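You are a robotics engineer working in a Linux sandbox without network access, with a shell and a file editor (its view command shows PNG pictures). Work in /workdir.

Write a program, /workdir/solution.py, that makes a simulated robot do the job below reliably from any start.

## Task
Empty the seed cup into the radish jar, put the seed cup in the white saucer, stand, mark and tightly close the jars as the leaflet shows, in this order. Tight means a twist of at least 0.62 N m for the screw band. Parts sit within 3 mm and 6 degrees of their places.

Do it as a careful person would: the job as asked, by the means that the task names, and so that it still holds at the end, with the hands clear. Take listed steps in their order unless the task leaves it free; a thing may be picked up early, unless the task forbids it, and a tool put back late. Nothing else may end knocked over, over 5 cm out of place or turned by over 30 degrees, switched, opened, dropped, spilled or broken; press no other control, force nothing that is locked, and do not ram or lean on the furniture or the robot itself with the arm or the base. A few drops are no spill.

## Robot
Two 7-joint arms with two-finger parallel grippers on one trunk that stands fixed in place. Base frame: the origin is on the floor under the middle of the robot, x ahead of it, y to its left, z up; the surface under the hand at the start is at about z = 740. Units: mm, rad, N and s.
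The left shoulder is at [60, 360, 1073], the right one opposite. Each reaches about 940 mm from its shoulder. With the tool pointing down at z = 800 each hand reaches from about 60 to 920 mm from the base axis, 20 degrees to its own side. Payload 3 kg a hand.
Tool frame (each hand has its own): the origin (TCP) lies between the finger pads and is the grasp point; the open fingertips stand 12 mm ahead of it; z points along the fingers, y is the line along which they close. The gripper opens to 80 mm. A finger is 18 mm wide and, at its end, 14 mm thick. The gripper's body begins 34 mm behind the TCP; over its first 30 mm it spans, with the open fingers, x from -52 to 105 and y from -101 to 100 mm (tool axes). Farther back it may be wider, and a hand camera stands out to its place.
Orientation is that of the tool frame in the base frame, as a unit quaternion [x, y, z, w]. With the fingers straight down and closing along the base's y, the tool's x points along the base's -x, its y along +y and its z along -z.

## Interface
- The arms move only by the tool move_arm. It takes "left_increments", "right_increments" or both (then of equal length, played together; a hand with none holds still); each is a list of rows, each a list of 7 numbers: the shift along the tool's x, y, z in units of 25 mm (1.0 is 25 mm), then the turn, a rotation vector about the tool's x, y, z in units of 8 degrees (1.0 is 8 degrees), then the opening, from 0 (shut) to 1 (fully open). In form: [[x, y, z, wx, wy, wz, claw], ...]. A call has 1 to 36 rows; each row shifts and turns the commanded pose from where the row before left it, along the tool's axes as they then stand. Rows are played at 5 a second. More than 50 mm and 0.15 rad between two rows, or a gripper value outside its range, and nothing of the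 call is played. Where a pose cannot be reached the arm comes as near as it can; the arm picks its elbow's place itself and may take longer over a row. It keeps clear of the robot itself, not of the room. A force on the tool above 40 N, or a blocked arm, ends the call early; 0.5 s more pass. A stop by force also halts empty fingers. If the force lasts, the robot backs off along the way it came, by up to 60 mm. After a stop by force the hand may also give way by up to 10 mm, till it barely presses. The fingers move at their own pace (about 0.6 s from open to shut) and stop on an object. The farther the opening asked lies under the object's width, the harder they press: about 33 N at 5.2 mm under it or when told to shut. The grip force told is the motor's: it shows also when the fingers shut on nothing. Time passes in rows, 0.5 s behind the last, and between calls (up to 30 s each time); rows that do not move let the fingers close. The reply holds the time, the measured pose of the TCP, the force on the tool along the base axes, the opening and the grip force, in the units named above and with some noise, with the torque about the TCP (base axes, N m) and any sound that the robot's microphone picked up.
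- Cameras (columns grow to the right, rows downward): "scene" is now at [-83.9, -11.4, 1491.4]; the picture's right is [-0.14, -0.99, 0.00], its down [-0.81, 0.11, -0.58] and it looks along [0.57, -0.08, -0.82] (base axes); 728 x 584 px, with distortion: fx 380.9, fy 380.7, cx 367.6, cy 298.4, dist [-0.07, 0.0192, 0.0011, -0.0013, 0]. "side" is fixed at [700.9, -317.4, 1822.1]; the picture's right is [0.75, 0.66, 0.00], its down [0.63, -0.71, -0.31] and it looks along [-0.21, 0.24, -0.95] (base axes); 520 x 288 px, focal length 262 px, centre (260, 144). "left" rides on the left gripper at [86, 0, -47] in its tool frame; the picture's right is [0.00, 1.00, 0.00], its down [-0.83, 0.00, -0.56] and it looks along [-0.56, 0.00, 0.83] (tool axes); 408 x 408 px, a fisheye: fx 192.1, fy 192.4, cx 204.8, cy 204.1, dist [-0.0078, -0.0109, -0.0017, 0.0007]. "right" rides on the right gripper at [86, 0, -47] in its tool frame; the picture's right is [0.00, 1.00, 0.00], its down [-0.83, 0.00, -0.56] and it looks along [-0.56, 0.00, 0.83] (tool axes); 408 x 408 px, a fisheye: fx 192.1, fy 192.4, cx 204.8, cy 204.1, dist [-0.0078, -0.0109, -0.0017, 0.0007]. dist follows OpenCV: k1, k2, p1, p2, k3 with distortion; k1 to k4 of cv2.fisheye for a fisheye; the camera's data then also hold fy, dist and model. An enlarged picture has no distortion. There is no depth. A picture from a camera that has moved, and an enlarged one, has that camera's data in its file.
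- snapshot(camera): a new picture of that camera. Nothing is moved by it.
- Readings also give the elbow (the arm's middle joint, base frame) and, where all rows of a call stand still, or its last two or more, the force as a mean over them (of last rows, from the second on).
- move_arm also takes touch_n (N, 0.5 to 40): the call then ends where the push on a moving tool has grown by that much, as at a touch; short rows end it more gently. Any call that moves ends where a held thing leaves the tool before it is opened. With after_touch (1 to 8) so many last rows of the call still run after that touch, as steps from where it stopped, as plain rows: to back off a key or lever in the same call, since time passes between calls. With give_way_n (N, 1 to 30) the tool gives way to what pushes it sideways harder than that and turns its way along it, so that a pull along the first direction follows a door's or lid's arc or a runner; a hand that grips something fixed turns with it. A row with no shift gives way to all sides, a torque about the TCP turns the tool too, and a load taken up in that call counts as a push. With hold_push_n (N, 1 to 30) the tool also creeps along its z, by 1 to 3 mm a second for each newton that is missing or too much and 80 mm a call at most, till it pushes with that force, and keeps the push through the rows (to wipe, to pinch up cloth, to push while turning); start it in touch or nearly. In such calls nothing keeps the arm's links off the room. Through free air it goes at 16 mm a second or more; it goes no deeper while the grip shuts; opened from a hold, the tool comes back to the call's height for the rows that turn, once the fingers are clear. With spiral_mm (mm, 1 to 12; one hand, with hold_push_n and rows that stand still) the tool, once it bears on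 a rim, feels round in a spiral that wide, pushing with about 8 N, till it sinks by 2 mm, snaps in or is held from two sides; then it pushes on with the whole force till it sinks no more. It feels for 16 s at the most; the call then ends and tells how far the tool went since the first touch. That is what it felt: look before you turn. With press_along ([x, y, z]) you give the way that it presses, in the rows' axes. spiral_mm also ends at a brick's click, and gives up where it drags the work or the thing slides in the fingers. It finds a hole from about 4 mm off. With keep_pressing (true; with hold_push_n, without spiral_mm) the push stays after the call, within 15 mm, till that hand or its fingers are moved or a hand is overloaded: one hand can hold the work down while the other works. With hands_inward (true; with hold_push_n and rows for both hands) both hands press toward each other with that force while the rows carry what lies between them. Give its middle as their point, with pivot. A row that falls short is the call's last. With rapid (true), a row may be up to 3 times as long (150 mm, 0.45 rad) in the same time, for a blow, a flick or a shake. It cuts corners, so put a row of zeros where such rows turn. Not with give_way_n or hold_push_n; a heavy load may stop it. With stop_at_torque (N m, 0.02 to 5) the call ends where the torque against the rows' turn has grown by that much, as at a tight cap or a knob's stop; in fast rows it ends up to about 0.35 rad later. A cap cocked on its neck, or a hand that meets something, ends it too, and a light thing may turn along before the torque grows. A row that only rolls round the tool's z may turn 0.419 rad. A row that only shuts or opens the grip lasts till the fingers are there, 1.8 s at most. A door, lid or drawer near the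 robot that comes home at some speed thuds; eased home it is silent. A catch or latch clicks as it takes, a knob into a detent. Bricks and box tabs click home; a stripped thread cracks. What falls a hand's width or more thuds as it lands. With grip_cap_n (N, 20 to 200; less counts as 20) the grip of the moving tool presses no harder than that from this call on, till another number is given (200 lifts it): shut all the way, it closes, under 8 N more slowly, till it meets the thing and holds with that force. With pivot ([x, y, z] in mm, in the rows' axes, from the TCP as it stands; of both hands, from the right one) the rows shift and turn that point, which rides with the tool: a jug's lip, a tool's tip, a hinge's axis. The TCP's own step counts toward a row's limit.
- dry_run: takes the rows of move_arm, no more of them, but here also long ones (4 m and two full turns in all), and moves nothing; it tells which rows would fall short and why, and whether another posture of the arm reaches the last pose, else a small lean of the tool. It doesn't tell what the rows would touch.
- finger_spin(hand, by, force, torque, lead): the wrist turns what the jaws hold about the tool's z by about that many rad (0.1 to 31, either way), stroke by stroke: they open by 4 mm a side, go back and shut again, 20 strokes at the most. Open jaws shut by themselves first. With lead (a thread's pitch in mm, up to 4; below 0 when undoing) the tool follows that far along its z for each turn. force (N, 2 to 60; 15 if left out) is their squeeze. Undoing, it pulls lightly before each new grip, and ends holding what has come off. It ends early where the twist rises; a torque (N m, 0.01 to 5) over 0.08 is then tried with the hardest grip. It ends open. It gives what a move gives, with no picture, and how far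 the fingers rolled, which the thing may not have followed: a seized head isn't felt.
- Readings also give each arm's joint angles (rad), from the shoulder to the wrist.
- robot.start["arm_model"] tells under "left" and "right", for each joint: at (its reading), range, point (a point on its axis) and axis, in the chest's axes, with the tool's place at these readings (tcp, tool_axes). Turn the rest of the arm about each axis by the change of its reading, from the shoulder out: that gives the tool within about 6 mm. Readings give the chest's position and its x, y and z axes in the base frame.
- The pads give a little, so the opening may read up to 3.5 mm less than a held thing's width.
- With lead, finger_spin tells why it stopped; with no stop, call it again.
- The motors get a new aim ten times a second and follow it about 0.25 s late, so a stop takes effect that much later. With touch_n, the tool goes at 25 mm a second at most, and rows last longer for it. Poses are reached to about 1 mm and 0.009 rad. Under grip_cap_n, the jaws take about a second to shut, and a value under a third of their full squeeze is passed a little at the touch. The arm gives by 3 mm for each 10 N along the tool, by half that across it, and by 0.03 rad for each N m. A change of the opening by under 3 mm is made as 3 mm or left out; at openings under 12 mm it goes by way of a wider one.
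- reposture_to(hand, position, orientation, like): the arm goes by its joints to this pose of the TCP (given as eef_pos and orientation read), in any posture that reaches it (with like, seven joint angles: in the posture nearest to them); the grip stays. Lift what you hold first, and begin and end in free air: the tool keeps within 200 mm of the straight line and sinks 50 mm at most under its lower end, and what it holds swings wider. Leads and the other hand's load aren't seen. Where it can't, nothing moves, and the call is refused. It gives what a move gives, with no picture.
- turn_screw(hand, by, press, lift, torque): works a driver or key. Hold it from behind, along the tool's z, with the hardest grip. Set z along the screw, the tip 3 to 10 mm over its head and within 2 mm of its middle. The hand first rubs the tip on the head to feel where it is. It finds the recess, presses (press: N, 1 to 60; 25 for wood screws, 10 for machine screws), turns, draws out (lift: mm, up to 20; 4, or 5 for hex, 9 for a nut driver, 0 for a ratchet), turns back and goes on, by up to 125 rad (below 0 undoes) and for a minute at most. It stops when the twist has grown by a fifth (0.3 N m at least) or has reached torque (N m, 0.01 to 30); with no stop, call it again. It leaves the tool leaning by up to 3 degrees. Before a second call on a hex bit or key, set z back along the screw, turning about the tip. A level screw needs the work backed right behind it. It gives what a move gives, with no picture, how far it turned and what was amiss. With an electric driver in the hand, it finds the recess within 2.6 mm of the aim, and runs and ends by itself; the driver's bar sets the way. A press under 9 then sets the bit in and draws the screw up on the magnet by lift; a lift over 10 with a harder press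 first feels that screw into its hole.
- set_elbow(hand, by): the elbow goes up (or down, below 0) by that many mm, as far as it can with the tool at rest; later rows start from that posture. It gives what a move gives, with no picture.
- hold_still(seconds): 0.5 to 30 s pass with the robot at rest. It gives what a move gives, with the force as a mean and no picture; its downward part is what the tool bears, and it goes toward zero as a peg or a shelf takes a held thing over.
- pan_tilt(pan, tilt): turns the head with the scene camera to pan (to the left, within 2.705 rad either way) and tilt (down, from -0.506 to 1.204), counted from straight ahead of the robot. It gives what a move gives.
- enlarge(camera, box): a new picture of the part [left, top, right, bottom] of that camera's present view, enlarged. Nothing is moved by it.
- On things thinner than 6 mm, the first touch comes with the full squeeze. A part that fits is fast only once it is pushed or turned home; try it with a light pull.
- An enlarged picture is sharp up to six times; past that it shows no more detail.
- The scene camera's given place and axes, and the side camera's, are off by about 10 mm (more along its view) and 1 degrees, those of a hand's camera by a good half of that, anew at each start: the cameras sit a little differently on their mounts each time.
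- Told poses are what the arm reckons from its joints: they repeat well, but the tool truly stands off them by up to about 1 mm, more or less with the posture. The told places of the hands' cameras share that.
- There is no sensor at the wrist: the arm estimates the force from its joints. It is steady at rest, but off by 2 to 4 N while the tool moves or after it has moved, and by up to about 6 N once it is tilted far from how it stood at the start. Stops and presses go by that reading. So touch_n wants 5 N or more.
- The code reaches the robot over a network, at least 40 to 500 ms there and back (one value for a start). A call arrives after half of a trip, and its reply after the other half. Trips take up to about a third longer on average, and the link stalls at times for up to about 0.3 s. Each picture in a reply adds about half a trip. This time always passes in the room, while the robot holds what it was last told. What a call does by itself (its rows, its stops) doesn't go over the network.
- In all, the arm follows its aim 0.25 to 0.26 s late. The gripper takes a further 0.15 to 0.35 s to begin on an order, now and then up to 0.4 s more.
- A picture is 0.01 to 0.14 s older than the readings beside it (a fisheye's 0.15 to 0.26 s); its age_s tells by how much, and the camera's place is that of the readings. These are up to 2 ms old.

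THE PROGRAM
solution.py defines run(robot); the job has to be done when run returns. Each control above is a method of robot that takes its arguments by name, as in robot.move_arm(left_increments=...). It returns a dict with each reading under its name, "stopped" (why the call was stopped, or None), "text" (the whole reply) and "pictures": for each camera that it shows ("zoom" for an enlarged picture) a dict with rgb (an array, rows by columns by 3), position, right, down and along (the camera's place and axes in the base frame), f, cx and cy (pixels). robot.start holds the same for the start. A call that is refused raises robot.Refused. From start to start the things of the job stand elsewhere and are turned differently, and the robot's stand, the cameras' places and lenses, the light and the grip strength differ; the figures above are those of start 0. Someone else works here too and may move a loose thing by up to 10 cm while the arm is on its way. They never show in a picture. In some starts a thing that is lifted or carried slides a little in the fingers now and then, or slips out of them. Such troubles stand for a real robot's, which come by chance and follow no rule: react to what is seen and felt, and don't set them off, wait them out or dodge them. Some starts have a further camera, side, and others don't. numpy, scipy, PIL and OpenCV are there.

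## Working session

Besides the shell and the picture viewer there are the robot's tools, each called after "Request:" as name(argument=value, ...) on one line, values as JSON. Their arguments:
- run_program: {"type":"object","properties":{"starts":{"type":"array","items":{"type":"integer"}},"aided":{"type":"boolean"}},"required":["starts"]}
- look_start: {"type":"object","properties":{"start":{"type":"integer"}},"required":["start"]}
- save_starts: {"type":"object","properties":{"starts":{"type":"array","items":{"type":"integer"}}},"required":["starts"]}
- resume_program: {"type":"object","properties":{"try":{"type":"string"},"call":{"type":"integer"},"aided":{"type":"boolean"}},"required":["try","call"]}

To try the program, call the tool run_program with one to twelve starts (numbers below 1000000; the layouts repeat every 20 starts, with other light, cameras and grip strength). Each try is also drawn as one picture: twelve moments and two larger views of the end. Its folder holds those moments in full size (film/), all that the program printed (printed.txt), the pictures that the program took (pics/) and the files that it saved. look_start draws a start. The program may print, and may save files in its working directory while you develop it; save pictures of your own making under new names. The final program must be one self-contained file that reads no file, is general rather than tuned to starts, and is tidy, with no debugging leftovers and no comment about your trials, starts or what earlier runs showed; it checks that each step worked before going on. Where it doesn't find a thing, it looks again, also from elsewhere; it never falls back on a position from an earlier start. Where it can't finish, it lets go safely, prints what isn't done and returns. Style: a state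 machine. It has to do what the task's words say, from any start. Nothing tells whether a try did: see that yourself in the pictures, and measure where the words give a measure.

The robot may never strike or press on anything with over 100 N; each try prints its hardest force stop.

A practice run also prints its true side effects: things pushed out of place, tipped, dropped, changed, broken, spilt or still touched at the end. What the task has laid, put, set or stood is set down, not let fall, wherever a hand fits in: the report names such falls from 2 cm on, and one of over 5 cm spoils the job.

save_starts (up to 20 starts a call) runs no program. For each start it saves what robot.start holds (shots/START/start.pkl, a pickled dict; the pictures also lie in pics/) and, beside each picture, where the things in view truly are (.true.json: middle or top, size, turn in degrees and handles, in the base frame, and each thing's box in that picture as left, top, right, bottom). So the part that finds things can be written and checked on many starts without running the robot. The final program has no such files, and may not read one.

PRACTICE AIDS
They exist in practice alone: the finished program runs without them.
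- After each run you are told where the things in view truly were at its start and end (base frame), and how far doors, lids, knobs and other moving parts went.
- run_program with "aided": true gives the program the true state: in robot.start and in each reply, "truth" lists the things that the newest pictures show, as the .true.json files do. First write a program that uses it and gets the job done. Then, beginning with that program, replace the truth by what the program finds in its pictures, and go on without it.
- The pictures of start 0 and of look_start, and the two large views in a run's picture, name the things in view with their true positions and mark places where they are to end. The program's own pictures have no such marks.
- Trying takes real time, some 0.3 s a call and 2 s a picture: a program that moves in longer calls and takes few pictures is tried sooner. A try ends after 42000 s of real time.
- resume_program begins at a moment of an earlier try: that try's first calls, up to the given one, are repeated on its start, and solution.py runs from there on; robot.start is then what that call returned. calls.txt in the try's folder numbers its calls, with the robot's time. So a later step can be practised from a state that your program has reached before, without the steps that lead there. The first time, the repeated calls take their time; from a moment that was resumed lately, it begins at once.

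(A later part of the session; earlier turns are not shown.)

```bash
cd /workdir; cat src/70_work.py
```

```text
# ---------------------------------------------------------------- looking, taking and putting

# For each kind: the TCP's height over its foot, the gap when it is held, the opening round it, the grip's limit.
GRIP = {"cup": (24, 38.5, 54, 20), "jar": (98, 48.8, 66, 200), "stand": (27, 26.5, 42, 200),
        "screen": (18.5, 47.5, 62, 20), "band": (18, 55.5, 69, 200), "marker": (40, 44, 58, 20)}
SPARE = 11.0  # how much the fingers open to let go
PROBES = 30  # how often a load is lowered in search of its seat
CLEAR_SCORE = 0.3  # the least score of an outline that is there


def next_probe(landings, yaw, pitch):
    """The nearest untried offset round the deepest landing. A load sits less surely across the fingers."""
    deepest = min(landing[2] for landing in landings)
    middle = first(landing[:2] for landing in landings if landing[2] < deepest + 3)
    steps = np.arange(-8, 8.1, 0.25)
    own = lattice(steps, steps, [0])[:, :2]
    spots = middle + own[np.argsort(np.hypot(0.6 * own[:, 0], own[:, 1]))] @ heading(np.array([yaw, yaw + 90]))
    apart = np.linalg.norm(spots[:, None] - np.array(landings)[:, :2], axis=2).min(1)
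    return spots[np.argmax(apart > pitch)]


class Worker:
    """Both hands and what they know of the scene."""

    def __init__(self, robot):
        self.robot = robot
        self.left, self.right = self.hands = Hand(robot, "left"), Hand(robot, "right")
        self.scene = Scene(robot)

    # ------------------------------------------------------------ moving about

    def options(self, hand, *goals, cost=0.0, without=(), opening=None, after=None, height=None, margin=5.0):
        """Ways to some of the goals, best first; after = (way, joints) plans on from another way's end."""
        start, joints = (after[0][-1], after[1]) if after else (hand.goal, hand.joints)
        ways = routes(start, *goals, height=height or CARRY + max(hand.hang - 12, 0))
        shape = hand_shape(opening or (hand.width + SPARE if hand.held else hand.opening))
        return rank_ways(hand.arm, joints, ways, cost, shape, self.scene.blocks(hand.held, *without), margin)

    def plan(self, hand, what, search, *arguments, **options):
        """The best way that a search finds: from where the hand is, or else by way of its home."""
        for way, _ in search(hand, *arguments, **options):
            return way
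        for posture in (ELBOW_UP, ELBOW_OUT):
            for way, _ in search(hand, *arguments, after=([hand.home], posture), **options):
                self.park(hand, posture)
                return way
        raise Trouble(f"the {hand.name} hand has no free way to {what}")

    def travel(self, hand, corners):
        other = self.right if hand is self.left else self.left
        if other.goal[1] * other.side < 300:
            self.park(other)
        hand.go(*corners, **({"step": 30, "turn": 7} if hand.held else {"step": 48, "turn": 8.3}))

    def approach(self, hand, way):
        """Follows a way to its last pose but one, going down with care."""
        self.travel(hand, way[1:-2])
        hand.go(way[-2], step=5, touch_n=10)
        hand.trim(way[-2])

    @staticmethod
    def park(hand, posture=None):
        if np.abs(hand.goal - hand.home).max() > 1:
            hand.go(*routes(hand.goal, hand.home, height=1000)[0, 1:], step=30 if hand.held else 48, turn=8.3)
        if posture is not None and np.abs(hand.joints - posture).max() > 0.1:
            hand.reposture(hand.home, posture)

    def park_both(self):
        for hand in sorted(self.hands, key=lambda hand: -hand.goal[2]):
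            self.park(hand, None if hand.held else ELBOW_UP)

    # ------------------------------------------------------------ looking

    def look_round(self):
        """Finds the loose things with the head's camera, and with the hands' cameras where that fails."""
        scene = self.scene
        self.park_both()
        things = [thing for thing in scene.fixtures + scene.loose() if thing not in (self.left.held, self.right.held)]
        missing = scene.survey(scene.head_views(), things, by_head=True)
        missing = [thing for thing in missing if thing not in scene.fixtures or thing not in scene.known]
        if missing:
            missing = scene.survey([view for hand in self.hands for view in self.overlook(hand)], missing, by_head=False)
        unknown = [str(thing) for thing in missing if thing not in scene.known]
        if unknown:
            raise Trouble("not in sight: " + ", ".join(unknown))

    def overlook(self, hand):
        """Pictures of the hand's half of the table."""
        if hand.held:
            return []
        hand.go(pose((450, 270 * hand.side), 1100, 0), step=48)
        hand.rest(2)
        views = [hand.look(lattice([x - 145, x + 145], hand.side * (y + np.array([-160, 160])), [TABLE, TABLE + 70]))
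                 for x in (530, 800) for y in (130, 420)]
        self.park(hand)
        return views

    def hover(self, hand, xy, z, prefer=None):
        """Takes the hand's camera straight over a place."""
        height = max(z + LOOK + hand.lens_at[2], CARRY + max(hand.hang - 12, 0))
        goals = pose(xy - (tool_axes(hand.yaws, 0) @ hand.lens_at)[:, :2], height, hand.yaws)
        cost = 0.0 if prefer is None else abs(hand.yaws - prefer) / 60
        self.travel(hand, self.plan(hand, "a view", self.options, goals, cost=cost)[1:])
        hand.rest(2)

    def sight(self, hand, kind, xy, z, turn=None, within=8.0):
        """Score, place, turn and height of an outline near a place, as seen from where the hand is."""
        outline = TOP_VIEW[kind]
        span = np.abs(outline[0]).max() + within + 4
        view = hand.look_at(xy, z, span)
        chart = Closeup(view.without_shading() if kind == "marker" else view, xy, span)
        score, xy, turn, scale = chart.fit(z, outline, turn, within)
        top = view.at + (lifted(xy, z) - view.at) / scale
        return score, top[:2], turn, top[2]

    def measure(self, hand, kind, xy, z, turn=None, prefer=None, within=20.0):
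        """Place, turn and height of an outline that should be near a place, as seen from straight above."""
        for _ in range(3):
            self.hover(hand, xy, z, prefer)
            score, xy, turn, height = self.sight(hand, kind, xy, z, turn, within)
            if score < CLEAR_SCORE:
                break
            if np.linalg.norm(xy - (hand.at + hand.axes @ hand.lens_at)[:2]) < 7:
                return xy, turn, height
            within, prefer = 8.0, hand.goal[3]
        raise Trouble(f"no {kind} is seen where it was")

    def locate(self, hand, thing, prefer=None):
        """Measures a thing's place, and gives how much higher than thought it stands."""
        turn = thing.turn if thing.kind == "marker" else None
        within = 15 + 2 * self.scene.doubt(thing)
        xy, turn, height = self.measure(hand, thing.kind, thing.xy, thing.top, turn, prefer, within)
        thing.turn = turn or 0.0
        if not self.scene.correct(thing, xy):
            raise Trouble(f"the {thing} has moved")
        return height - thing.top

    def confirm(self, hand, thing):
        """Makes sure that a round thing is still where it was measured, now that the hand is close."""
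        score, xy, _, _ = self.sight(hand, thing.kind, thing.xy, thing.top)
        if score > CLEAR_SCORE and np.linalg.norm(xy - thing.xy) < 4:
            return
        close, before = hand.goal, thing.xy
        self.locate(hand, thing, close[3])
        if np.linalg.norm(thing.xy - before) > 2.5:
            raise Trouble(f"the {thing} has moved")
        self.approach(hand, routes(hand.goal, close, close, height=hand.goal[2])[0])

    def calibrate(self, hand):
        """Finds how the hand's camera sits on its mount, from views of one round thing."""
        things = [self.scene.saucer] if hand is self.left else list(self.scene.bands.values())
        thing = min(things, key=lambda thing: np.linalg.norm(thing.xy - hand.home[:2]))
        hand.mount, sights, z = np.zeros(6), [], thing.top
        outline, xy, within = TOP_VIEW[thing.kind], thing.xy, 25 + 2 * self.scene.doubt(thing)
        radius = np.abs(outline[0]).max()
        for yaw, rise in ((-30, 100), (-30, 0), (150, 0), (150, 100)):
            yaw *= -hand.side
            goal = pose(xy + hand.lens_at[0] * heading(yaw), CARRY + 5 + rise, yaw)
            self.travel(hand, self.plan(hand, "a view", self.options, goal)[1:])
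            hand.rest(2)
            view = hand.look_at(xy, z, radius + within + 4)
            score, found, _, scale = Closeup(view, xy, radius + within + 4).fit(z, outline, None, within)
            if score < CLEAR_SCORE:
                raise Trouble(f"the {thing} is not seen where it was")
            sights.append((view, view.project(lifted(found + scale * radius * heading(np.arange(0, 360, 90)), z))))
            if len(sights) == 1:
                xy, within = found, 30.0

        def errors(guess):
            misses = []
            for view, pixels in sights:
                points = view.corrected(guess[:6]).meet(pixels, z)
                middle = points.mean(0)
                misses += [*(middle - guess[6:]) / 0.3, (np.linalg.norm(points - middle, axis=1).mean() - radius) / 0.1]
            return np.array([*misses, *guess[:3] / 5, *guess[3:6] / 0.6])

        solution = least_squares(errors, [0, 0, 0, 0, 0, 0, *xy])
        if np.abs(solution.fun[:-6]).max() > 5:
            raise Trouble(f"the views of the {thing} disagree")
        hand.mount = solution.x[:6]
        if not self.scene.correct(thing, solution.x[6:]):
            raise Trouble(f"the {thing} has moved")

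    # ------------------------------------------------------------ taking

    @staticmethod
    def check_gap(hand, width, what):
        if abs(hand.gap - width) > 3:
            raise Trouble(f"the {hand.name} fingers are {hand.gap:.0f} mm apart, not on the {what}")

    @staticmethod
    def postures(hand):
        """Yaws and leans for a grip from above."""
        return [grid.ravel() for grid in np.meshgrid(hand.yaws, [0.0, 20.0, -20.0])]

    def grasps(self, hand, thing, yaws, lean=0.0, xy=None, hang=None, **options):
        """Ways that bring the open fingers round a thing."""
        usual, _, opening, _ = GRIP[thing.kind]
        goals = pose(thing.xy if xy is None else xy, thing.foot + (hang or usual), yaws, lean)
        return self.options(hand, at_height(goals, thing.top + 22), goals, opening=opening,
                            without=[thing, *self.scene.pile(thing.xy)], **options)

    def take(self, hand, thing, way, foot=None):
        """Follows a way down to a thing, grips it and lifts it a little."""
        _, width, hand.opening, limit = GRIP[thing.kind]
        self.approach(hand, way)
        if thing.kind in RADIUS:
            self.confirm(hand, thing)
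        if hand.move(way[-1], step=5, touch_n=8):
            raise Trouble(f"something is in the way of the fingers at the {thing}")
        hand.jaws(0, grip_cap_n=limit)
        hand.rest(2)
        self.check_gap(hand, width, thing)
        hand.held, hand.origin, hand.width, hand.hang = thing, way[-1], width, way[-1, 2] - (foot or thing.foot)
        hand.go(at_height(way[-1], way[-1, 2] + 15), step=5)
        self.check_gap(hand, width, thing)

    def fetch(self, hand, thing, yaws, lean=0.0):
        """Measures a thing's place and takes it, unless the hand has it already."""
        if hand.held is thing:
            return
        if hand.strayed():
            self.park(hand, ELBOW_UP)
        for measured in (False, True):
            way = self.plan(hand, f"the {thing}", self.grasps, thing, yaws + thing.turn, lean, cost=np.abs(lean) / 4)
            if not measured:
                self.locate(hand, thing, way[-1, 3])
        self.take(hand, thing, way)

    # ------------------------------------------------------------ putting

    def seats(self, hand, xy, foot, depth, yaws, lean=0.0, hang=None, without=(), **options):
        """Ways that put the load's foot down at a place, into a seat of this depth."""
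        goals = pose(xy, foot + (hang or hand.hang), yaws, lean)
        return self.options(hand, at_height(goals, goals[..., 2] + depth + 5), goals,
                            without=[*without, *self.scene.pile(xy)], **options)

    def lower(self, hand, way, slack, pitch=None):
        """Lowers the load to a way's end. Where it lands on the seat's edge, it is lifted and tried beside."""
        above, seat = way[-2:]
        landings = []
        while True:
            self.check_gap(hand, hand.width, hand.held)
            hand.move(at_height(hand.goal, seat[2] - 7), step=1.2, touch_n=5.5)
            self.check_gap(hand, hand.width, hand.held)
            landings.append(hand.at - seat[:3])
            if landings[-1][2] < -5.5:
                raise Trouble(f"nothing bears the {hand.held}")
            if landings[-1][2] < slack:
                return
            if not pitch or len(landings) == PROBES:
                raise Trouble(f"the {hand.held} stops {landings[-1][2]:.0f} mm over its seat")
            hand.go(at_height(hand.goal, above[2]), step=5)
            hand.trim(above + [*next_probe(landings, seat[3], pitch), 0, 0, 0])

    def carry(self, hand, xy, foot, depth, yaws, slack=8.0, pitch=None, onto=None, **options):
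        """Brings the load to rest at a place."""
        way = self.plan(hand, f"the {hand.held}'s place", self.seats, xy, foot, depth, yaws, hand.origin[4], **options)
        self.approach(hand, way)
        if onto:
            self.confirm(hand, onto)
        self.lower(hand, way, slack, pitch)

    @staticmethod
    def let_go(hand, xy, foot):
        """Opens the fingers and draws them up from the load, which now rests at this place."""
        hand.jaws(hand.width + SPARE)
        hand.unload().rests_at(xy, foot)
        hand.go(at_height(hand.goal, hand.goal[2] + 30), step=15)

    def put_back(self, hand):
        """Returns the load to where it was taken."""
        thing, origin = hand.held, hand.origin
        yaws = hand.yaws if thing.kind in RADIUS else origin[3]
        self.carry(hand, origin[:2], origin[2] - hand.hang, 22, yaws, slack=10.0, pitch=1.5, margin=2.0,
                   cost=abs(yaws - origin[3]) / 30)
        self.let_go(hand, thing.xy, thing.foot)
```

```bash
cd /workdir; cat src/80_job.py
```

```text
# ---------------------------------------------------------------- the job

CUP_LEAN, MARKER_LEAN = -50.0, 34.0
# The cup's tilt, the height of its lip over the jar's rim, and how far the lip stays short of the jar's axis.
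POUR = ((0, 46, 12), (22, 34, 11), (45, 22, 10), (62, 14, 10), (80, 8, 9), (105, 7, 7), (130, 6, 5))
SAUCER_FLOOR = 4.0
WELL_DEPTH = STAND_TOP - WELL_FLOOR
JAR_TOP = WELL_FLOOR + HEIGHT["jar"]
SCREEN_FOOT, BAND_LOOSE, BAND_HOME = JAR_TOP - 6, JAR_TOP - 5, JAR_TOP - 11
HEIGHT_DOUBT = {"cup": 4.0, "jar": 8.0, "screen": 3.0, "band": 2.0, "marker": 9.0}  # of heights told by a picture
STROKE = 250.0  # how far the wrist turns a band in one go
STATION = pose((620, 0), 1085, 105)  # where one hand holds a jar's band while the other holds its body
READY = pose((670, 400), 1100, -75)  # from where that other hand comes
TIGHT, SURELY_TIGHT, AMPLY_TIGHT = 0.62, 0.75, 0.9  # N m
TRIES = 5


def marker_yaw(holder):
    """The yaw at which the right hand faces a marker, or the stand's slots."""
    return wrap(holder.turn - 60) + 60


class Job(Worker):
    """A state machine: each state does one step and checks it; after trouble it looks round and tries again."""

    def __init__(self, robot):
        super().__init__(robot)
        self.band_offset = np.zeros(2)  # by how much the last band's seat lay beside the measured place

        def each(name, action):
            return [(name.format(seed), partial(action, seed)) for seed in SEEDS]

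        self.states = [("find the things", self.look_round),
                       ("set up the left camera", partial(self.calibrate, self.left)),
                       ("empty the seed cup into the radish jar", self.empty_cup),
                       ("put the seed cup in the saucer", self.set_cup),
                       ("set up the right camera", partial(self.calibrate, self.right)),
                       ("bring the stand within reach", self.ready_stand),
                       *each("stand the {} jar", self.stand_jar),
                       *each("put a screen on the {} jar", self.fit_screen),
                       *each("put a band on the {} jar", self.fit_band),
                       *each("mark the {} jar", self.mark_jar),
                       *each("tighten the {} jar", self.tighten),
                       *each("check the {} marker", self.mark_jar),
                       ("check the seed cup", self.set_cup),
                       ("take the hands away", self.park_both)]

    def run(self):
        state, failures = 0, 0
        while state < len(self.states) and failures < TRIES:
            name, action = self.states[state]
            try:
                if failures:
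                    self.recover()
                action()
                state, failures = state + 1, 0
            except (Trouble, self.robot.Refused) as trouble:
                print(f"Trying to {name}: {trouble}")
                failures += 1
        if failures:
            self.give_up()
            print("Not done: " + "; ".join(name for name, _ in self.states[state:]))
        else:
            print("Done.")

    def sits(self, hand, thing, prefer=None):
        """Whether a thing has been put in its place and is seen to stand there."""
        return thing.placed and abs(self.locate(hand, thing, prefer)) < HEIGHT_DOUBT[thing.kind]

    def leave(self, hand, xy, foot):
        """Lets go of the load at its last place, and checks that it sits there."""
        thing = hand.held
        thing.placed = True
        self.let_go(hand, xy, foot)
        if not self.sits(hand, thing):
            raise Trouble(f"the {thing} does not sit right")

    # ------------------------------------------------------------ making room

    def shift(self, thing, helps):
        """Moves a jar or the cup to a free place at which the test holds; tells whether there is one."""
        hand, before = self.left, (thing.xy, thing.foot)
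        if hand.held is not thing and not first(self.grasps(hand, thing, *self.postures(hand))):
            return False
        for xy in self.scene.free_places(thing):
            foot = self.scene.ground(xy)
            thing.xy, thing.foot = xy, foot
            good = helps()
            thing.xy, thing.foot = before
            if good:
                self.fetch(hand, thing, *self.postures(hand))
                self.carry(hand, xy, foot, 5, hand.yaws)
                self.let_go(hand, xy, foot)
                return True
        return False

    def clear_round(self, thing):
        """Moves the nearest jar away from a thing."""
        def distance(jar):
            return np.linalg.norm(jar.xy - thing.xy)

        for jar in sorted(self.scene.jars.values(), key=distance):
            if jar is not thing and not jar.placed and distance(jar) < 170 and self.shift(jar, lambda: distance(jar) > 190):
                return
        raise Trouble(f"there is no way to make room at the {thing}")

    # ------------------------------------------------------------ the seed cup

    def pours(self, hand, **options):
        """Ways that tip the cup over the radish jar, with its lip close over the mouth.

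        While the cup is still nearly upright the hand may swing round it, to stay within reach.
        """
        jar, goals = self.scene.jars["radish"], []
        last, swings = (grid.ravel() for grid in np.meshgrid(hand.yaws, [0, 45, -45, 90, -90]))
        for tip, over, before in POUR:
            yaws = last + swings * max(1 - tip / 45, 0)
            lip = RADIUS["cup"] * heading(-tip) + (HEIGHT["cup"] - GRIP["cup"][0]) * heading(90 - tip)
            goals.append(pose(jar.xy + (before + lip[0]) * heading(yaws), jar.top + over - lip[1], yaws, CUP_LEAN + tip))
        return self.options(hand, *goals, without=[jar, self.scene.cup], opening=GRIP["cup"][1], height=CARRY + 15,
                            cost=abs(swings) / 90, **options)

    def cup_pick(self, to_pour=True):
        """A way to grip the cup from the side, from which it can then be poured."""
        hand = self.left
        for pick in islice(self.grasps(hand, self.scene.cup, hand.yaws, CUP_LEAN), 3):
            if not to_pour or first(self.pours(hand, after=pick)):
                return pick
        return None

    def take_cup(self):
        hand, cup, jar = self.left, self.scene.cup, self.scene.jars["radish"]
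        for _ in range(4):
            if self.cup_pick():
                self.locate(hand, jar)
                self.locate(hand, cup)
                self.look_round()
                for thing in (jar, cup):
                    if not thing.measured:
                        self.locate(hand, thing)
            pick = self.cup_pick()
            if pick:
                return self.take(hand, cup, pick[0])
            if self.cup_pick(to_pour=False):
                self.shift(jar, self.cup_pick) or self.clear_round(jar)
            else:
                self.shift(cup, partial(self.cup_pick, to_pour=False)) or self.clear_round(cup)
        raise Trouble("there is no room to take the cup for pouring")

    def seed_left(self, hand):
        """The share of the upright cup's floor that is not plain red."""
        foot = hand.at[2] - hand.hang
        view = hand.look_at(hand.at[:2], foot + HEIGHT["cup"], 30)
        floor = lifted(hand.at[:2] + np.linspace(3, 13, 21)[:, None, None] * heading(np.arange(0, 360, 3)), foot + 2)
        wall = lifted(hand.at[:2] + 19 * heading(np.arange(0, 360, 3))[None], foot + HEIGHT["cup"])
        return np.mean(tones(view.sample(floor))[..., 0] < 0.55 * np.nanmedian(tones(view.sample(wall))[..., 0]))

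    def empty_cup(self):
        hand, jar = self.left, self.scene.jars["radish"]
        if hand.held is not self.scene.cup:
            self.take_cup()
        way = self.plan(hand, "pour", self.pours)
        hand.go(*way[1:4], step=20, turn=5)
        hand.rest(2)
        score, xy, _, _ = self.sight(hand, "jar", jar.xy, jar.top)
        if score < CLEAR_SCORE / 2 or np.linalg.norm(xy - jar.xy) > 5:
            raise Trouble("the radish jar is not under the cup")
        for _ in range(3):
            self.check_gap(hand, hand.width, "cup")
            hand.go(*way[4:6], turn=5)
            hand.go(*way[6:], turn=1.5)
            hand.rest(8)
            hand.go(*way[-2:2:-1], turn=7)
            hand.rest(2)
            if self.seed_left(hand) < 0.03:
                return
        raise Trouble("seed is left in the cup")

    def cup_in_saucer(self):
        hand, saucer, cup = self.left, self.scene.saucer, self.scene.cup
        if not self.sits(hand, cup):
            return False
        score, middle, _, _ = self.sight(hand, "saucer", cup.xy, saucer.top, within=15.0)
        return score > CLEAR_SCORE and np.linalg.norm(cup.xy - middle) < 2.3

    def set_cup(self):
        hand, saucer, cup = self.left, self.scene.saucer, self.scene.cup
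        if self.cup_in_saucer():
            return

        def reachable(lean):
            return first(self.seats(hand, saucer.xy, saucer.foot + SAUCER_FLOOR, 2, hand.yaws, lean, GRIP["cup"][0],
                                    without=[cup], opening=GRIP["cup"][1] + SPARE))

        def from_above():
            return first(self.grasps(hand, cup, hand.yaws))

        if not hand.held and not from_above():
            self.fetch(hand, cup, hand.yaws, CUP_LEAN)
        if hand.held and not reachable(hand.origin[4]):
            self.shift(cup, from_above)
        while not hand.held and not reachable(0.0):
            self.clear_round(saucer)
        self.fetch(hand, cup, hand.yaws)
        self.locate(hand, saucer)
        self.carry(hand, saucer.xy, saucer.foot + SAUCER_FLOOR, 2, hand.yaws, slack=5.0, onto=saucer)
        cup.placed = saucer.placed = True
        self.let_go(hand, saucer.xy, saucer.foot + SAUCER_FLOOR)
        if not self.cup_in_saucer():
            raise Trouble("the cup is not in the middle of the saucer")

    # ------------------------------------------------------------ the stand and the jars

    def locate_stand(self, hand):
        stand = self.scene.stand
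        self.hover(hand, stand.xy, STAND_TOP + 100)
        chart = Closeup(hand.look_at(stand.xy, STAND_TOP, 150), stand.xy, 170, 0.8)
        shape = joined([in_a_row(ring(WELL_RADIUS), 14), in_a_row(TOP_VIEW["slot"], -42)])
        score, xy, turn, _ = chart.fit(STAND_TOP, shape, stand.turn, 15 + 2 * self.scene.doubt(stand))
        if score < 0.8 * CLEAR_SCORE:
            raise Trouble("the stand is not seen where it was")
        stand.turn = turn
        if not self.scene.correct(stand, xy):
            raise Trouble("the stand has moved")

    def workable(self, stand):
        """Whether both hands can do their work with the stand in this place and the jars in it."""
        scene, hand = self.scene, self.right
        wells = np.array([stand.well(seed) for seed in SEEDS])
        if max(arm.stretch(pose(wells, JAR_TOP, 0)).max() for arm in (self.left.arm, hand.arm)) > 692:
            return False
        blocks = scene.blocks(scene.stand, *scene.parts) + stand.blocks()
        spins = pose(wells[:, None], JAR_TOP - 8, np.arange(0, 360, 30))
        if hand_room(spins, hand_shape(70), blocks).min() < 12:
            return False
        blocks += [(*well, 0, 0, 0, RADIUS["jar"], BAND_HOME + HEIGHT["band"]) for well in wells]
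        hang, _, opening, _ = GRIP["marker"]
        picks = np.array([pose(marker.xy, marker.foot + hang, marker.turn, MARKER_LEAN) for marker in scene.markers.values()])
        if hand_room(picks, hand_shape(opening + 16), blocks).min() < 8:
            return False
        ways = routes(hand.home, [pose(stand.slot(seed), WELL_FLOOR + hang, marker_yaw(stand), MARKER_LEAN) for seed in SEEDS])
        return any(len(list(rank_ways(hand.arm, posture, ways, 0.0, hand_shape(opening), blocks, 7.0, 0.22))) == len(ways)
                   for posture in (ELBOW_UP, ELBOW_OUT))

    def stand_places(self):
        """Free places for the stand at which it can be worked on, the nearest first."""
        scene, stand = self.scene, self.scene.stand
        spots = lattice(np.arange(520, 760, 15.0), np.arange(-90, 106, 15.0), np.arange(-90, 91, 15.0))
        cost = np.linalg.norm(spots[:, :2] - stand.xy, axis=1) + abs(wrap(spots[:, 2] - stand.turn)) + abs(spots[:, 2]) / 2
        for x, y, turn in spots[np.argsort(cost)]:
            edge = laid(box(56, 132), (x, y), turn)[0][::8]
            if scene.free(np.vstack([edge, edge / 2 + (x / 2, y / 2)]), stand).min() > 14:
                place = Thing("stand", (x, y), turn)
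                if self.workable(place):
                    yield place

    def stand_moves(self):
        """Hands, their ways to the web between two wells and on, and the places at which that leaves the stand."""
        stand = self.scene.stand
        hang, _, opening, _ = GRIP["stand"]
        for place in islice(self.stand_places(), 12):
            for hand, left in product(self.hands, (43, -43)):
                for pick in self.grasps(hand, stand, stand.turn + np.arange(-360, 361, 180), xy=stand.spot(14, left)):
                    yaw = pick[0][-1, 3] + wrap(place.turn - stand.turn)
                    for way, _ in self.seats(hand, place.spot(14, left), TABLE, 5, yaw, hang=hang, after=pick,
                                             without=[stand], opening=opening):
                        yield hand, pick[0], way, place

    def ready_stand(self):
        stand = self.scene.stand
        self.locate_stand(self.right if stand.xy[1] < -30 else self.left)
        if self.workable(stand):
            return
        self.look_round()
        for jar in sorted(self.scene.jars.values(), key=lambda jar: jar.xy[1]):
            if jar.xy[1] < 200 and not first(self.stand_places()):
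                self.shift(jar, lambda: jar.xy[1] > 250)
        move = first(self.stand_moves())
        if not move:
            raise Trouble("there is no way to bring the stand within reach")
        hand, pick, way, place = move
        self.take(hand, stand, pick)
        self.approach(hand, way)
        self.lower(hand, way, slack=5.0)
        stand.turn = place.turn
        self.let_go(hand, place.xy, TABLE)
        self.locate_stand(hand)
        if not self.workable(stand):
            raise Trouble("the stand is not within reach yet")

    def stand_jar(self, seed):
        hand, stand, jar = self.left, self.scene.stand, self.scene.jars[seed]
        if self.sits(hand, jar):
            return
        if not stand.measured:
            self.ready_stand()
        self.fetch(hand, jar, *self.postures(hand))
        xy, _, _ = self.measure(hand, "well", stand.well(seed), STAND_TOP, within=12)
        self.carry(hand, xy, WELL_FLOOR, WELL_DEPTH, hand.yaws, pitch=1.8)
        stand.placed = True
        self.leave(hand, xy, WELL_FLOOR)

    # ------------------------------------------------------------ screens, bands and markers

    def fit_screen(self, seed):
        hand, jar, screen = self.right, self.scene.jars[seed], self.scene.screens[seed]
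        if self.sits(hand, screen):
            return
        self.fetch(hand, screen, hand.yaws)
        self.locate(hand, jar)
        self.carry(hand, jar.xy, SCREEN_FOOT, JAR_TOP - SCREEN_FOOT, hand.yaws, slack=3.0, pitch=1.2)
        self.leave(hand, jar.xy, SCREEN_FOOT)

    @staticmethod
    def stroke(hand, band):
        """Turns the gripped band on under a light push and winds the hand back; tells whether it has come down."""
        hand.roll(5, rate=1, hold_push_n=9)
        before = hand.at[2]
        hand.roll(STROKE - 5, hold_push_n=9)
        descent = before - hand.at[2]
        band.foot = max(band.foot - descent, BAND_HOME)
        hand.jaws(GRIP["band"][2])
        hand.go(at_height(hand.goal, band.top + 27), step=15)
        hand.roll(-STROKE)
        return descent > 0.8

    def fit_band(self, seed):
        """Sets a band on and turns it down its thread until the jar turns along."""
        hand, screen, band = self.right, self.scene.screens[seed], self.scene.bands[seed]
        wound = bearing(screen.xy - hand.arm.points[1, :2]) + 180
        if band.placed:
            band.foot = np.clip(band.foot + self.locate(hand, band, wound), BAND_HOME, JAR_TOP)
            hand.opening = GRIP["band"][2]
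            self.approach(hand, self.plan(hand, "the band", self.grasps, band, wound))
        else:
            self.fetch(hand, band, hand.yaws)
            self.locate(hand, screen, wound)
            self.carry(hand, screen.xy + self.band_offset, BAND_LOOSE, screen.top - BAND_LOOSE, wound, slack=3.0, pitch=1.0)
            self.band_offset = hand.at[:2] - screen.xy
            hand.unload().rests_at(hand.at[:2], BAND_LOOSE)
            band.placed = True
            self.stroke(hand, band)
        for _ in range(4):
            hand.trim(pose(band.xy, band.top + 22, wound))
            hand.go(pose(band.xy, band.top - 5, wound), step=5, touch_n=8)
            hand.jaws(0, grip_cap_n=200)
            self.check_gap(hand, GRIP["band"][1], band)
            if not self.stroke(hand, band):
                break
        band.foot = BAND_HOME
        if not self.sits(hand, band, wound):
            raise Trouble("the band is not down on the jar")

    def mark_jar(self, seed):
        hand, stand, marker = self.right, self.scene.stand, self.scene.markers[seed]
        if self.sits(hand, marker):
            return
        xy = marker.xy
        if not marker.placed:
            xy, _, _ = self.measure(hand, "slot", stand.slot(seed), STAND_TOP, stand.turn, within=8)
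        self.fetch(hand, marker, np.array([0.0, 180.0]), MARKER_LEAN)
        self.carry(hand, xy, WELL_FLOOR, WELL_DEPTH, marker_yaw(stand), pitch=1.2, margin=2.0)
        marker.turn = stand.turn
        self.leave(hand, xy, WELL_FLOOR)

    # ------------------------------------------------------------ tightening

    def twist(self):
        """Twists the band against the other hand's hold, and gives the greatest twist that both hands felt."""
        top, holder = self.right, self.left

        def felt():
            holder.read(top.reply)
            return (top.moment[2] - holder.moment[2]) / 2

        top.rest()
        slack, greatest = felt(), 0.0
        for _ in range(30):
            top.roll(2)
            greatest = max(greatest, felt() - slack)
            if greatest > AMPLY_TIGHT:
                break
        return greatest

    def hold_and_twist(self):
        """Holds the jar at the station with the left hand while the right one twists, with new grips if need be."""
        top, holder = self.right, self.left
        along = heading(STATION[3] + 180)
        hold = pose(STATION[:2] - 4 * along, STATION[2] - 88, STATION[3] - 180, 90)
        before = hold - [*(90 * along), 0, 0, 0]
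        holder.opening = 80
        holder.go(READY, before, step=48, turn=8.3)
        try:
            holder.trim(hold - [*(45 * along), 0, 0, 0])
            if holder.move(hold, step=5, touch_n=8):
                raise Trouble("something is in the way of the fingers at the jar")
            holder.jaws(0, grip_cap_n=200)
            holder.rest()
            self.check_gap(holder, 56.5, "jar")
            greatest = self.twist()
            for _ in range(4):
                if greatest > SURELY_TIGHT:
                    break
                top.jaws(GRIP["band"][2])
                top.trim(STATION)
                top.jaws(0)
                greatest = max(greatest, self.twist())
            return greatest
        finally:
            top.jaws(0)
            holder.jaws(80)
            holder.go(before, step=25)
            holder.go(READY, step=48, turn=8.3)

    def tighten(self, seed):
        """Lifts the jar by its band, twists that tight and stands the jar back."""
        hand, band = self.right, self.scene.bands[seed]
        if hand.strayed():
            self.park(hand, ELBOW_UP)
        if not self.sits(hand, band, STATION[3]):
            self.fit_band(seed)
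        way = self.plan(hand, "the band", self.grasps, band, hand.yaws, hang=16, cost=abs(hand.yaws - STATION[3]) / 60)
        self.take(hand, band, way, WELL_FLOOR)
        self.travel(hand, self.plan(hand, "the other hand", self.options, STATION, without=self.scene.pile(band.xy))[1:])
        hand.trim(STATION)
        self.check_gap(hand, hand.width, band)
        twist = self.hold_and_twist()
        self.put_back(hand)
        if twist < TIGHT:
            raise Trouble(f"the twist was only {twist:.2f} N m")
        if not self.sits(hand, band):
            raise Trouble("the jar does not stand right")
        print(f"The {seed} jar's band took {twist:.2f} N m.")

    # ------------------------------------------------------------ trouble

    def free_hands(self):
        """Forgets a load that is lost, puts back one that is held, and opens the fingers."""
        for hand in self.hands:
            hand.rest()
            if hand.held and abs(hand.gap - hand.width) > 3:
                hand.unload().measured = False
            if hand.held:
                self.put_back(hand)
            elif hand.opening == 0:
                hand.jaws(min(hand.gap + SPARE, 80))

    def recover(self):
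        try:
            self.free_hands()
        except Trouble as trouble:
            print(f"Trying to free the hands: {trouble}")
        self.look_round()

    def set_down(self, hand):
        """Lowers a load where it came from till it touches, and lets go."""
        if hand.held:
            self.travel(hand, routes(hand.goal, hand.origin, height=CARRY + hand.hang)[0, 1:3])
            hand.move(at_height(hand.origin, hand.origin[2] - 10), step=4, touch_n=7)
            self.let_go(hand, hand.held.xy, hand.held.foot)

    def give_up(self):
        for action in (self.free_hands, *(partial(self.set_down, hand) for hand in self.hands), self.park_both):
            try:
                action()
            except (Trouble, self.robot.Refused) as trouble:
                print(f"Trying to let go: {trouble}")


def run(robot):
    Job(robot).run()
```

```bash
cd /workdir; cat dev/log.py; wc -l runs/019_start4*/log.txt; sed -n 95,400p runs/019_start46/log.txt | cut -c1-200
```

```text
# ================= dev only
import builtins, pickle
LOG = open("log.txt", "w")
def print(*a, **k):
    builtins.print(*a, file=LOG, flush=True)
    if str(a[0]).startswith(("Try", "Done", "Not done")): builtins.print(*[str(x)[:160] for x in a])
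np.set_printoptions(precision=1, suppress=True, linewidth=200)
NAMES = {"jar": "jar", "cup": "seed cup", "saucer": "saucer", "screen": "screen", "band": "screw band", "marker": "marker", "stand": "stand", "well": None, "slot": None}
PEEK = True


class Spy:
    def __init__(self, robot):
        self._r, self.truth, self.t, self.n = robot, robot.start.get("truth") or [], 0, 0
        self.start, self.Refused, self.pic = robot.start, robot.Refused, None

    def __getattr__(self, name):
        def call(**kw):
            reply = getattr(self._r, name)(**kw)
            self.n += 1
            self.t = reply.get("t", self.t)
            if reply.get("pictures"):
                self.truth, self.pic = reply.get("truth") or [], reply["pictures"].get("zoom")
            for l in reply["text"].split("\n"):
                if "sound" in l.lower() or "heard" in l.lower(): print(f"   [{self.n}] {l[:150]}")
            if reply.get("stopped") and "as was asked" not in str(reply["stopped"]): print(f"   [{self.n}] stopped: {reply['stopped'][:200]}")
            return reply
        return call

    def true(self, kind, xy):
        c = [t for t in self.truth if NAMES[kind] and t["name"].endswith(NAMES[kind])]
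        if not c: return None
        t = min(c, key=lambda t: np.linalg.norm(np.array((t.get("centre") or t["top"])[:2]) - xy))
        return np.array(t.get("centre") or t["top"], float), t.get("tilt"), t.get("yaw"), t.get("foot_top_z")


class LogJob(Job):
    def say(self, *a): print(f"[{self.robot.n} {self.robot.t:.0f}s]", *a, flush=True)

    def keep(self, tag, hand, **more):
        with open("views.pkl", "ab") as f:
            pickle.dump(dict(tag=tag, n=self.robot.n, pic=self.robot.pic, at=hand.at, axes=hand.axes, mount=hand.mount, goal=hand.goal, hang=hand.hang, origin=hand.origin, truth=self.robot.truth, **more), f)

    def peek(self, hand, what):
        if not PEEK or "truth" not in self.robot.start or hand.held.kind == "stand": return
        hand.look_at(hand.at[:2], hand.at[2] - (15 if hand.held.kind == "marker" else 0), 42)
        t = self.robot.true(hand.held.kind, hand.at[:2])
        self.keep(what, hand, kind=hand.held.kind, true=t)
        if t:
            d = t[0] - hand.at; own = heading(np.array([hand.goal[3], hand.goal[3] + 90])) @ d[:2]
            self.say("  ", what, hand.held, "yaw", round(hand.goal[3]), "own", own, "dz", round(d[2], 1), "tilt", t[1], "gap", hand.gap, "grip", hand.reply[hand.name + "_finger_force"])

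    def sight(self, hand, kind, xy, z, turn=None, within=8.0):
        out = super().sight(hand, kind, xy, z, turn, within)
        t = self.robot.true(kind, out[1])
        cam = hand.at + hand.axes @ hand.lens_at
        self.say("  sight", kind, f"h {cam[2] - z:.0f} aside {np.linalg.norm(cam[:2] - xy):.0f} score {out[0]:.2f}", out[1], "moved", out[1] - xy, "dz", round(out[3] - z, 1), "err", None if t is None else out[1] - t[0][:2], "tilt", t and t[1])
        self.keep("sight", hand, kind=kind, xy=xy, z=z, turn=turn, within=within, true=t)
        return out

    def calibrate(self, hand):
        super().calibrate(hand); self.say("  mount", hand.mount.round(2).tolist())

    def take(self, hand, thing, way, foot=None):
        super().take(hand, thing, way, foot); self.peek(hand, "took")

    def lower(self, hand, way, slack, pitch=None):
        self.peek(hand, "over"); move = hand.move
        def spy(*a, **k):
            r = move(*a, **k)
            if k.get("touch_n"): self.say("   landed", hand.at - way[-1, :3], "" if r else "no stop")
            return r
        hand.move = spy
        try: super().lower(hand, way, slack, pitch)
        finally: del hand.move

    def seed_left(self, hand):
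        r = super().seed_left(hand); self.say("  seed left", r); self.keep("seed", hand); return r

    def stroke(self, hand, band):
        f = band.foot; r = Job.stroke(hand, band); self.say("  stroke", round(f, 1), round(band.foot, 1), r); return r

    def twist(self):
        top, hold, roll, seq = self.right, self.left, self.right.roll, []
        def spy(*a, **k):
            r = roll(*a, **k); seq.append((top.moment[2], -top.reply["left_moment"][2])); return r
        top.roll = spy
        try: r = super().twist()
        finally: del top.roll
        self.say("  twist", round(r, 2), "grip", top.reply["right_finger_force"], top.reply["left_finger_force"], " ".join(f"{10 * a:.0f}/{10 * b:.0f}" for a, b in seq))
        return r

    def overlook(self, hand):
        self.say("  overlook", hand.name); return super().overlook(hand)


def run(robot):
    job = LogJob(Spy(robot))
    def logged(name, f):
        def g(): job.say(name); f()
        return g
    job.states = [(a, logged(a, b)) for a, b in job.states]
    job.run()
    job.say("end")
   66 runs/019_start45/log.txt
  240 runs/019_start46/log.txt
  210 runs/019_start47/log.txt
   94 runs/019_start48/log.txt
  610 total
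[394 692s]   sight screen h 195 aside 1 score 0.91 [686.3 -86.4] moved [1.1 0.2] dz 0.4 err [0.3 0.6] tilt 0
[394 692s] put a band on the radish jar
[397 695s]   sight band h 195 aside 1 score 0.84 [ 625.4 -225.4] moved [-0.3 -0.4] dz 0.4 err [0.4 0.6] tilt 0
[401 704s]   sight band h 62 aside 80 score 0.71 [ 625.3 -224.1] moved [-0.1  1.3] dz 2.6 err [0.3 1.9] tilt 0
[406 711s]    took band yaw 90 own [0.6 0.2] dz -6.8 tilt 0 gap 55.3 grip 28.4
[409 718s]   sight screen h 194 aside 2 score 0.91 [687.4  86.5] moved [ 0.  -0.4] dz 0.0 err [0.4 0.5] tilt 0
[415 724s]    over band yaw 215 own [0.6 1. ] dz -6.5 tilt 0 gap 54.7 grip 27.7
[416 728s]    landed [0.2 0.  4.1] 
[421 735s]    landed [ 1.5  0.3 11.1] 
[424 742s]    landed [-1.1 -0.5 -1.1] 
[429 753s]   stroke 852.0 848.8 True
[439 772s]   stroke 848.8 846.0 True
[449 790s]   stroke 846.0 846.0 False
[452 793s]   sight band h 189 aside 1 score 0.85 [686.2  87.3] moved [-0.1  1.3] dz -0.3 err [0.2 0.3] tilt 0
[452 793s] put a band on the mung jar
[455 798s]   sight band h 192 aside 1 score 0.86 [ 691.2 -324.5] moved [ 0.2 -1.6] dz 0.4 err [0.2 0.5] tilt 0
[461 808s]   sight band h 62 aside 79 score 0.81 [ 690.1 -324.7] moved [-1.1 -0.2] dz 2.6 err [-0.9  0.3] tilt 0
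[466 814s]    took band yaw 180 own [-0.2 -0.2] dz -7.9 tilt 0 gap 54.9 grip 29.4
[469 820s]   sight screen h 194 aside 1 score 0.90 [685.9   1.5] moved [ 0.2 -0.2] dz -0.1 err [ 0.9 -0.5] tilt 0
[475 828s]    over band yaw 210 own [-0.6 -0.2] dz -6.7 tilt 0 gap 54.9 grip 28.4
[476 832s]    landed [ 0.2 -0.  -0.5] 
[481 844s]   stroke 852.0 848.5 True
[491 862s]   stroke 848.5 846.0 True
[501 880s]   stroke 846.0 846.0 False
[504 883s]   sight band h 189 aside 1 score 0.85 [685.4   1.7] moved [0.5 0.7] dz -0.2 err [0.4 0.7] tilt 0
[504 883s] put a band on the lentil jar
[507 888s]   sight band h 188 aside 4 score 0.87 [ 688.4 -412.5] moved [-0.3 -0.2] dz 0.3 err [0.4 0.5] tilt 0
[513 898s]   sight band h 62 aside 79 score 0.80 [ 687.6 -412.8] moved [-0.9 -0.3] dz 2.5 err [-0.4  0.2] tilt 0
[518 904s]    took band yaw 180 own [-0.5  0.4] dz -6.2 tilt 0 gap 55.4 grip 29.3
[521 910s]   sight screen h 194 aside 1 score 0.90 [686.3 -86.6] moved [ 0.  -0.3] dz -0.2 err [0.3 0.4] tilt 0
[527 917s]    over band yaw 204 own [-0.2  0.8] dz -7.9 tilt 1 gap 55.3 grip 28.5
[528 921s]    landed [0.4 0.5 4.1] 
[533 928s]    landed [2.2 1.  3.7] 
[537 934s]    landed [-0.2  0.6 10.6] 
[542 941s]    landed [ 1.5  1.8 11.1] 
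[547 947s]    landed [1.4 0.7 9.6] 
[552 954s]    landed [0.6 0.2 9.6] 
[557 961s]    landed [-1.1  0.6  6.9] 
[562 968s]    landed [-0.4 -0.7  3.9] 
[567 975s]    landed [0.5 1.3 9.6] 
[572 982s]    landed [1.6 0.1 9.5] 
[577 988s]    landed [-1.2  0.4 10.3] 
[582 995s]    landed [-0.8 -0.6 10.6] 
[587 1001s]    landed [ 1.1 -0.1 10.3] 
[591 1007s]    landed [-2.2  0.2  9.8] 
[596 1013s]    landed [-0.2  1.1 10.2] 
[601 1020s]    landed [ 0.9 -0.5 10.4] 
[606 1026s]    landed [ 2.9  1.9 10.5] 
[611 1033s]    landed [-1.5 -0.1 10.6] 
[616 1039s]    landed [-1.4 -0.9 10.6] 
[621 1046s]    landed [ 0.1  2.2 10.2] 
[626 1053s]    landed [-0.8  1.5  3.5] 
[630 1059s]    landed [ 1.2 -1.  10.6] 
[635 1066s]    landed [ 4.1  0.9 10.3] 
[640 1072s]    landed [ 3.2  0.  10.4] 
[645 1078s]    landed [-2.2 -0.7 10.6] 
[650 1085s]    landed [ 2.1  2.9 10.1] 
[653 1090s]    landed [ 0.4 -1.6 10.5] 
[658 1096s]    landed [-1.8  1.6 10.6] 
[662 1102s]    landed [-0.5 -1.9 10.5] 
[667 1108s]    landed [ 3.  -0.6 10.5] 
Trying to put a band on the lentil jar: the band stops 10 mm over its seat
[675 1122s]    over band yaw 180 own [-0.3  0.3] dz -6.4 tilt 1 gap 54.7 grip 26.5
[676 1129s]    landed [ 0.4 -0.7 -1.4] 
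[683 1140s] put a band on the lentil jar
[686 1147s]   sight band h 195 aside 1 score 0.85 [ 688.8 -412.4] moved [0.4 0.1] dz 0.5 err [-0.2  0.6] tilt 0
[692 1157s]   sight band h 62 aside 80 score 0.81 [ 689.8 -411.2] moved [1.1 1.2] dz 2.6 err [0.8 1.8] tilt 0
[697 1163s]    took band yaw 60 own [0.2 0.1] dz -7.6 tilt 0 gap 55.4 grip 29.0
   [698] stopped: stopped in row 14 (right hand): the held thing left the tool; the commanded pose is now the measured one
Trying to put a band on the lentil jar: the right hand was stopped in row 14 (right hand): the held thing left the tool; the commanded pose is now the measured one
[705 1175s] put a band on the lentil jar
[708 1182s]   sight band h 194 aside 0 score 0.79 [ 660.9 -299. ] moved [-0.3 -0.4] dz 0.5 err [0.9 1. ] tilt 0
[714 1192s]   sight band h 62 aside 80 score 0.77 [ 662.  -298.5] moved [1.1 0.5] dz 2.8 err [2.  1.5] tilt 0
[719 1199s]    took band yaw 15 own [-0.9  0.2] dz -7.6 tilt 0 gap 55.2 grip 29.3
[722 1208s]   sight screen h 193 aside 1 score 0.92 [685.6 -85.7] moved [-0.7  1. ] dz 0.4 err [ 0.6 -0.7] tilt 0
[728 1214s]    over band yaw 204 own [-1.4  0.4] dz -7.4 tilt 0 gap 55.2 grip 28.7
[729 1218s]    landed [0.3 0.4 4.6] 
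[734 1225s]    landed [ 1.5  1.1 10.8] 
[739 1233s]    landed [-0.4 -0.4 -0.4] 
[744 1244s]   stroke 852.0 848.4 True
[754 1263s]   stroke 848.4 846.0 True
[764 1281s]   stroke 846.0 846.0 False
[767 1284s]   sight band h 189 aside 2 score 0.85 [686.  -86.2] moved [1.7 0.3] dz -0.2 err [ 1.  -0.2] tilt 0
[767 1284s] mark the radish jar
[770 1288s]   sight slot h 190 aside 1 score 0.71 [629.1  86. ] moved [-0.2 -0.6] dz 2.8 err None tilt None
[773 1294s]   sight marker h 188 aside 3 score 0.61 [ 745.5 -394.2] moved [-0.9  0.6] dz 1.0 err [0.5 0.8] tilt 0
[783 1311s]    took radish marker yaw 0 own [-0.1 -0.1] dz -15.1 tilt 0 gap 44.0 grip 18.6
[789 1324s]    over radish marker yaw 0 own [-0.2 -0. ] dz -15.4 tilt 0 gap 44.0 grip 18.8
[790 1330s]    landed [ 0.1 -0.4 -0.8] 
[795 1337s]   sight marker h 195 aside 1 score 0.58 [629.3  86.1] moved [0.2 0.1] dz 2.7 err [0.3 0.1] tilt 0
[795 1337s] mark the mung jar
[798 1340s]   sight slot h 194 aside 1 score 0.69 [629.3   0.9] moved [0.4 0.3] dz -8.0 err None tilt None
[803 1351s]   sight marker h 194 aside 1 score 0.59 [ 745.5 -234.1] moved [1.8 0.2] dz 1.7 err [0.5 0.9] tilt 0
[813 1368s]    took mung marker yaw 0 own [0.2 0.4] dz -15.6 tilt 0 gap 44.0 grip 17.7
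[819 1379s]    over mung marker yaw 0 own [0.4 0.4] dz -15.8 tilt 0 gap 44.0 grip 17.0
[820 1382s]    landed [-0.1 -0.1 18.8] 
[825 1388s]    landed [ 1.5 -0.6 21.7] 
[830 1398s]    landed [-1.6 -0.2  0. ] 
[835 1404s]   sight marker h 195 aside 0 score 0.61 [628.5   1.3] moved [-0.8  0.4] dz 1.8 err [0.5 0.3] tilt 0
[835 1404s] mark the lentil jar
[838 1407s]   sight slot h 195 aside 0 score 0.71 [628.9 -84.8] moved [0.4 0.7] dz -2.2 err None tilt None
[841 1411s]   sight marker h 194 aside 1 score 0.63 [ 746.  -314.5] moved [ 4.7 -1.1] dz 0.2 err [1.  0.5] tilt 0
[851 1427s]    took lentil marker yaw 0 own [-0.4  0.8] dz -16.1 tilt 0 gap 44.0 grip 17.9
[857 1439s]    over lentil marker yaw 0 own [-1.2  0.6] dz -16.2 tilt 1 gap 44.0 grip 16.9
[858 1445s]    landed [-0.3 -0.6  0.5] 
[863 1451s]   sight marker h 195 aside 1 score 0.48 [628.9 -84.5] moved [-0.   0.3] dz 2.6 err [0.9 0.5] tilt 0
[863 1451s] tighten the radish jar
[868 1461s]   sight band h 195 aside 1 score 0.85 [686.1  87.5] moved [-0.1  0.2] dz -0.2 err [0.1 0.5] tilt 0
[874 1468s]   sight band h 62 aside 79 score 0.68 [685.6  88.4] moved [-0.4  1. ] dz 1.7 err [-0.4  1.4] tilt 0
[879 1475s]    took band yaw 105 own [-0.3 -0.5] dz -7.1 tilt 0 gap 55.4 grip 29.0
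[905 1509s]   twist 0.97 grip 26.4 25.8 6/6 6/7 5/5 6/6 6/4 5/4 4/5 8/6 5/6 6/7 3/3 5/4 7/5 8/8 10/10
[914 1526s]    over band yaw 105 own [-0.6 -0. ] dz -6.8 tilt 0 gap 54.7 grip 26.2
[915 1532s]    landed [-0.4 -0.6  0.8] 
[920 1537s]   sight band h 196 aside 1 score 0.86 [686.5  85.7] moved [ 0.4 -1.7] dz -0.2 err [0.5 0.7] tilt 0
The radish jar's band took 0.97 N m.
[920 1537s] tighten the mung jar
[923 1541s]   sight band h 195 aside 1 score 0.85 [685.1   1.8] moved [-0.3  0.1] dz -0.1 err [0.1 0.8] tilt 0
[929 1547s]   sight band h 62 aside 80 score 0.69 [684.7   3. ] moved [-0.4  1.1] dz 2.0 err [-0.3  2. ] tilt 0
[934 1554s]    took band yaw 105 own [-1.   0.3] dz -5.4 tilt 0 gap 55.4 grip 28.7
[976 1602s]   twist 0.81 grip 27.1 28.9 4/4 6/5 6/4 5/4 4/3 3/4 2/3 7/6 7/9 9/8 8/8 7/6 5/6 5/6 6/5 7/5 4/4 5/3 4/4 8/6 9/8 7/8 8/8 7/6 6/5 4/5 5/4 4/4 2/3 1/2
[986 1620s]    over band yaw 105 own [ 0.4 -0.3] dz -6.2 tilt 0 gap 54.7 grip 27.4
[987 1623s]    landed [-0.2 -0.3 18.4] 
[992 1633s]    landed [ 0.1 -1.8  0.3] 
[997 1638s]   sight band h 195 aside 1 score 0.85 [685.6   0.3] moved [ 0.5 -1.5] dz -0.3 err [0.6 0.3] tilt 0
The mung jar's band took 0.81 N m.
[997 1638s] tighten the lentil jar
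[1000 1641s]   sight band h 196 aside 1 score 0.84 [685.4 -85.8] moved [-0.6  0.4] dz 0.0 err [0.4 0.2] tilt 0
[1006 1647s]   sight band h 62 aside 80 score 0.71 [685.1 -84.7] moved [-0.3  1.1] dz 1.8 err [0.1 1.3] tilt 0
[1011 1654s]    took band yaw 105 own [-1.  -0.5] dz -6.5 tilt 0 gap 55.0 grip 28.6
[1040 1689s]   twist 1.18 grip 27.9 28.1 4/3 4/4 6/6 5/6 8/8 8/9 10/6 9/7 6/5 5/6 6/6 7/5 4/3 3/2 3/1 2/-0 8/6 13/9
[1050 1707s]    over band yaw 105 own [ 0.1 -0.7] dz -7.4 tilt 0 gap 54.7 grip 28.2
[1051 1713s]    landed [-0.3  0.6  0.2] 
[1056 1718s]   sight band h 195 aside 2 score 0.84 [685.8 -84.7] moved [0.4 1.1] dz -0.1 err [0.8 0.3] tilt 0
The lentil jar's band took 1.18 N m.
[1056 1718s] check the radish marker
[1059 1722s]   sight marker h 195 aside 1 score 0.55 [629.   86.5] moved [-0.4  0.4] dz 1.8 err [-0.   0.5] tilt 0
[1059 1722s] check the mung marker
[1062 1725s]   sight marker h 195 aside 1 score 0.60 [628.2   1.3] moved [-0.4  0. ] dz 1.7 err [0.2 0.3] tilt 0
[1062 1725s] check the lentil marker
[1065 1728s]   sight marker h 195 aside 1 score 0.48 [628.9 -84.7] moved [ 0.  -0.2] dz 3.6 err [0.9 0.3] tilt 0
[1065 1728s] check the seed cup
[1069 1736s]   sight cup h 194 aside 1 score 0.91 [585.  361.1] moved [-0.1  0. ] dz -0.8 err [1.  1.1] tilt 0
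[1070 1736s]   sight saucer h 217 aside 1 score 0.89 [584.8 360.5] moved [-0.3 -0.6] dz 0.0 err [0.8 0.5] tilt None
[1070 1736s] take the hands away
Done.
[1071 1740s] end
```

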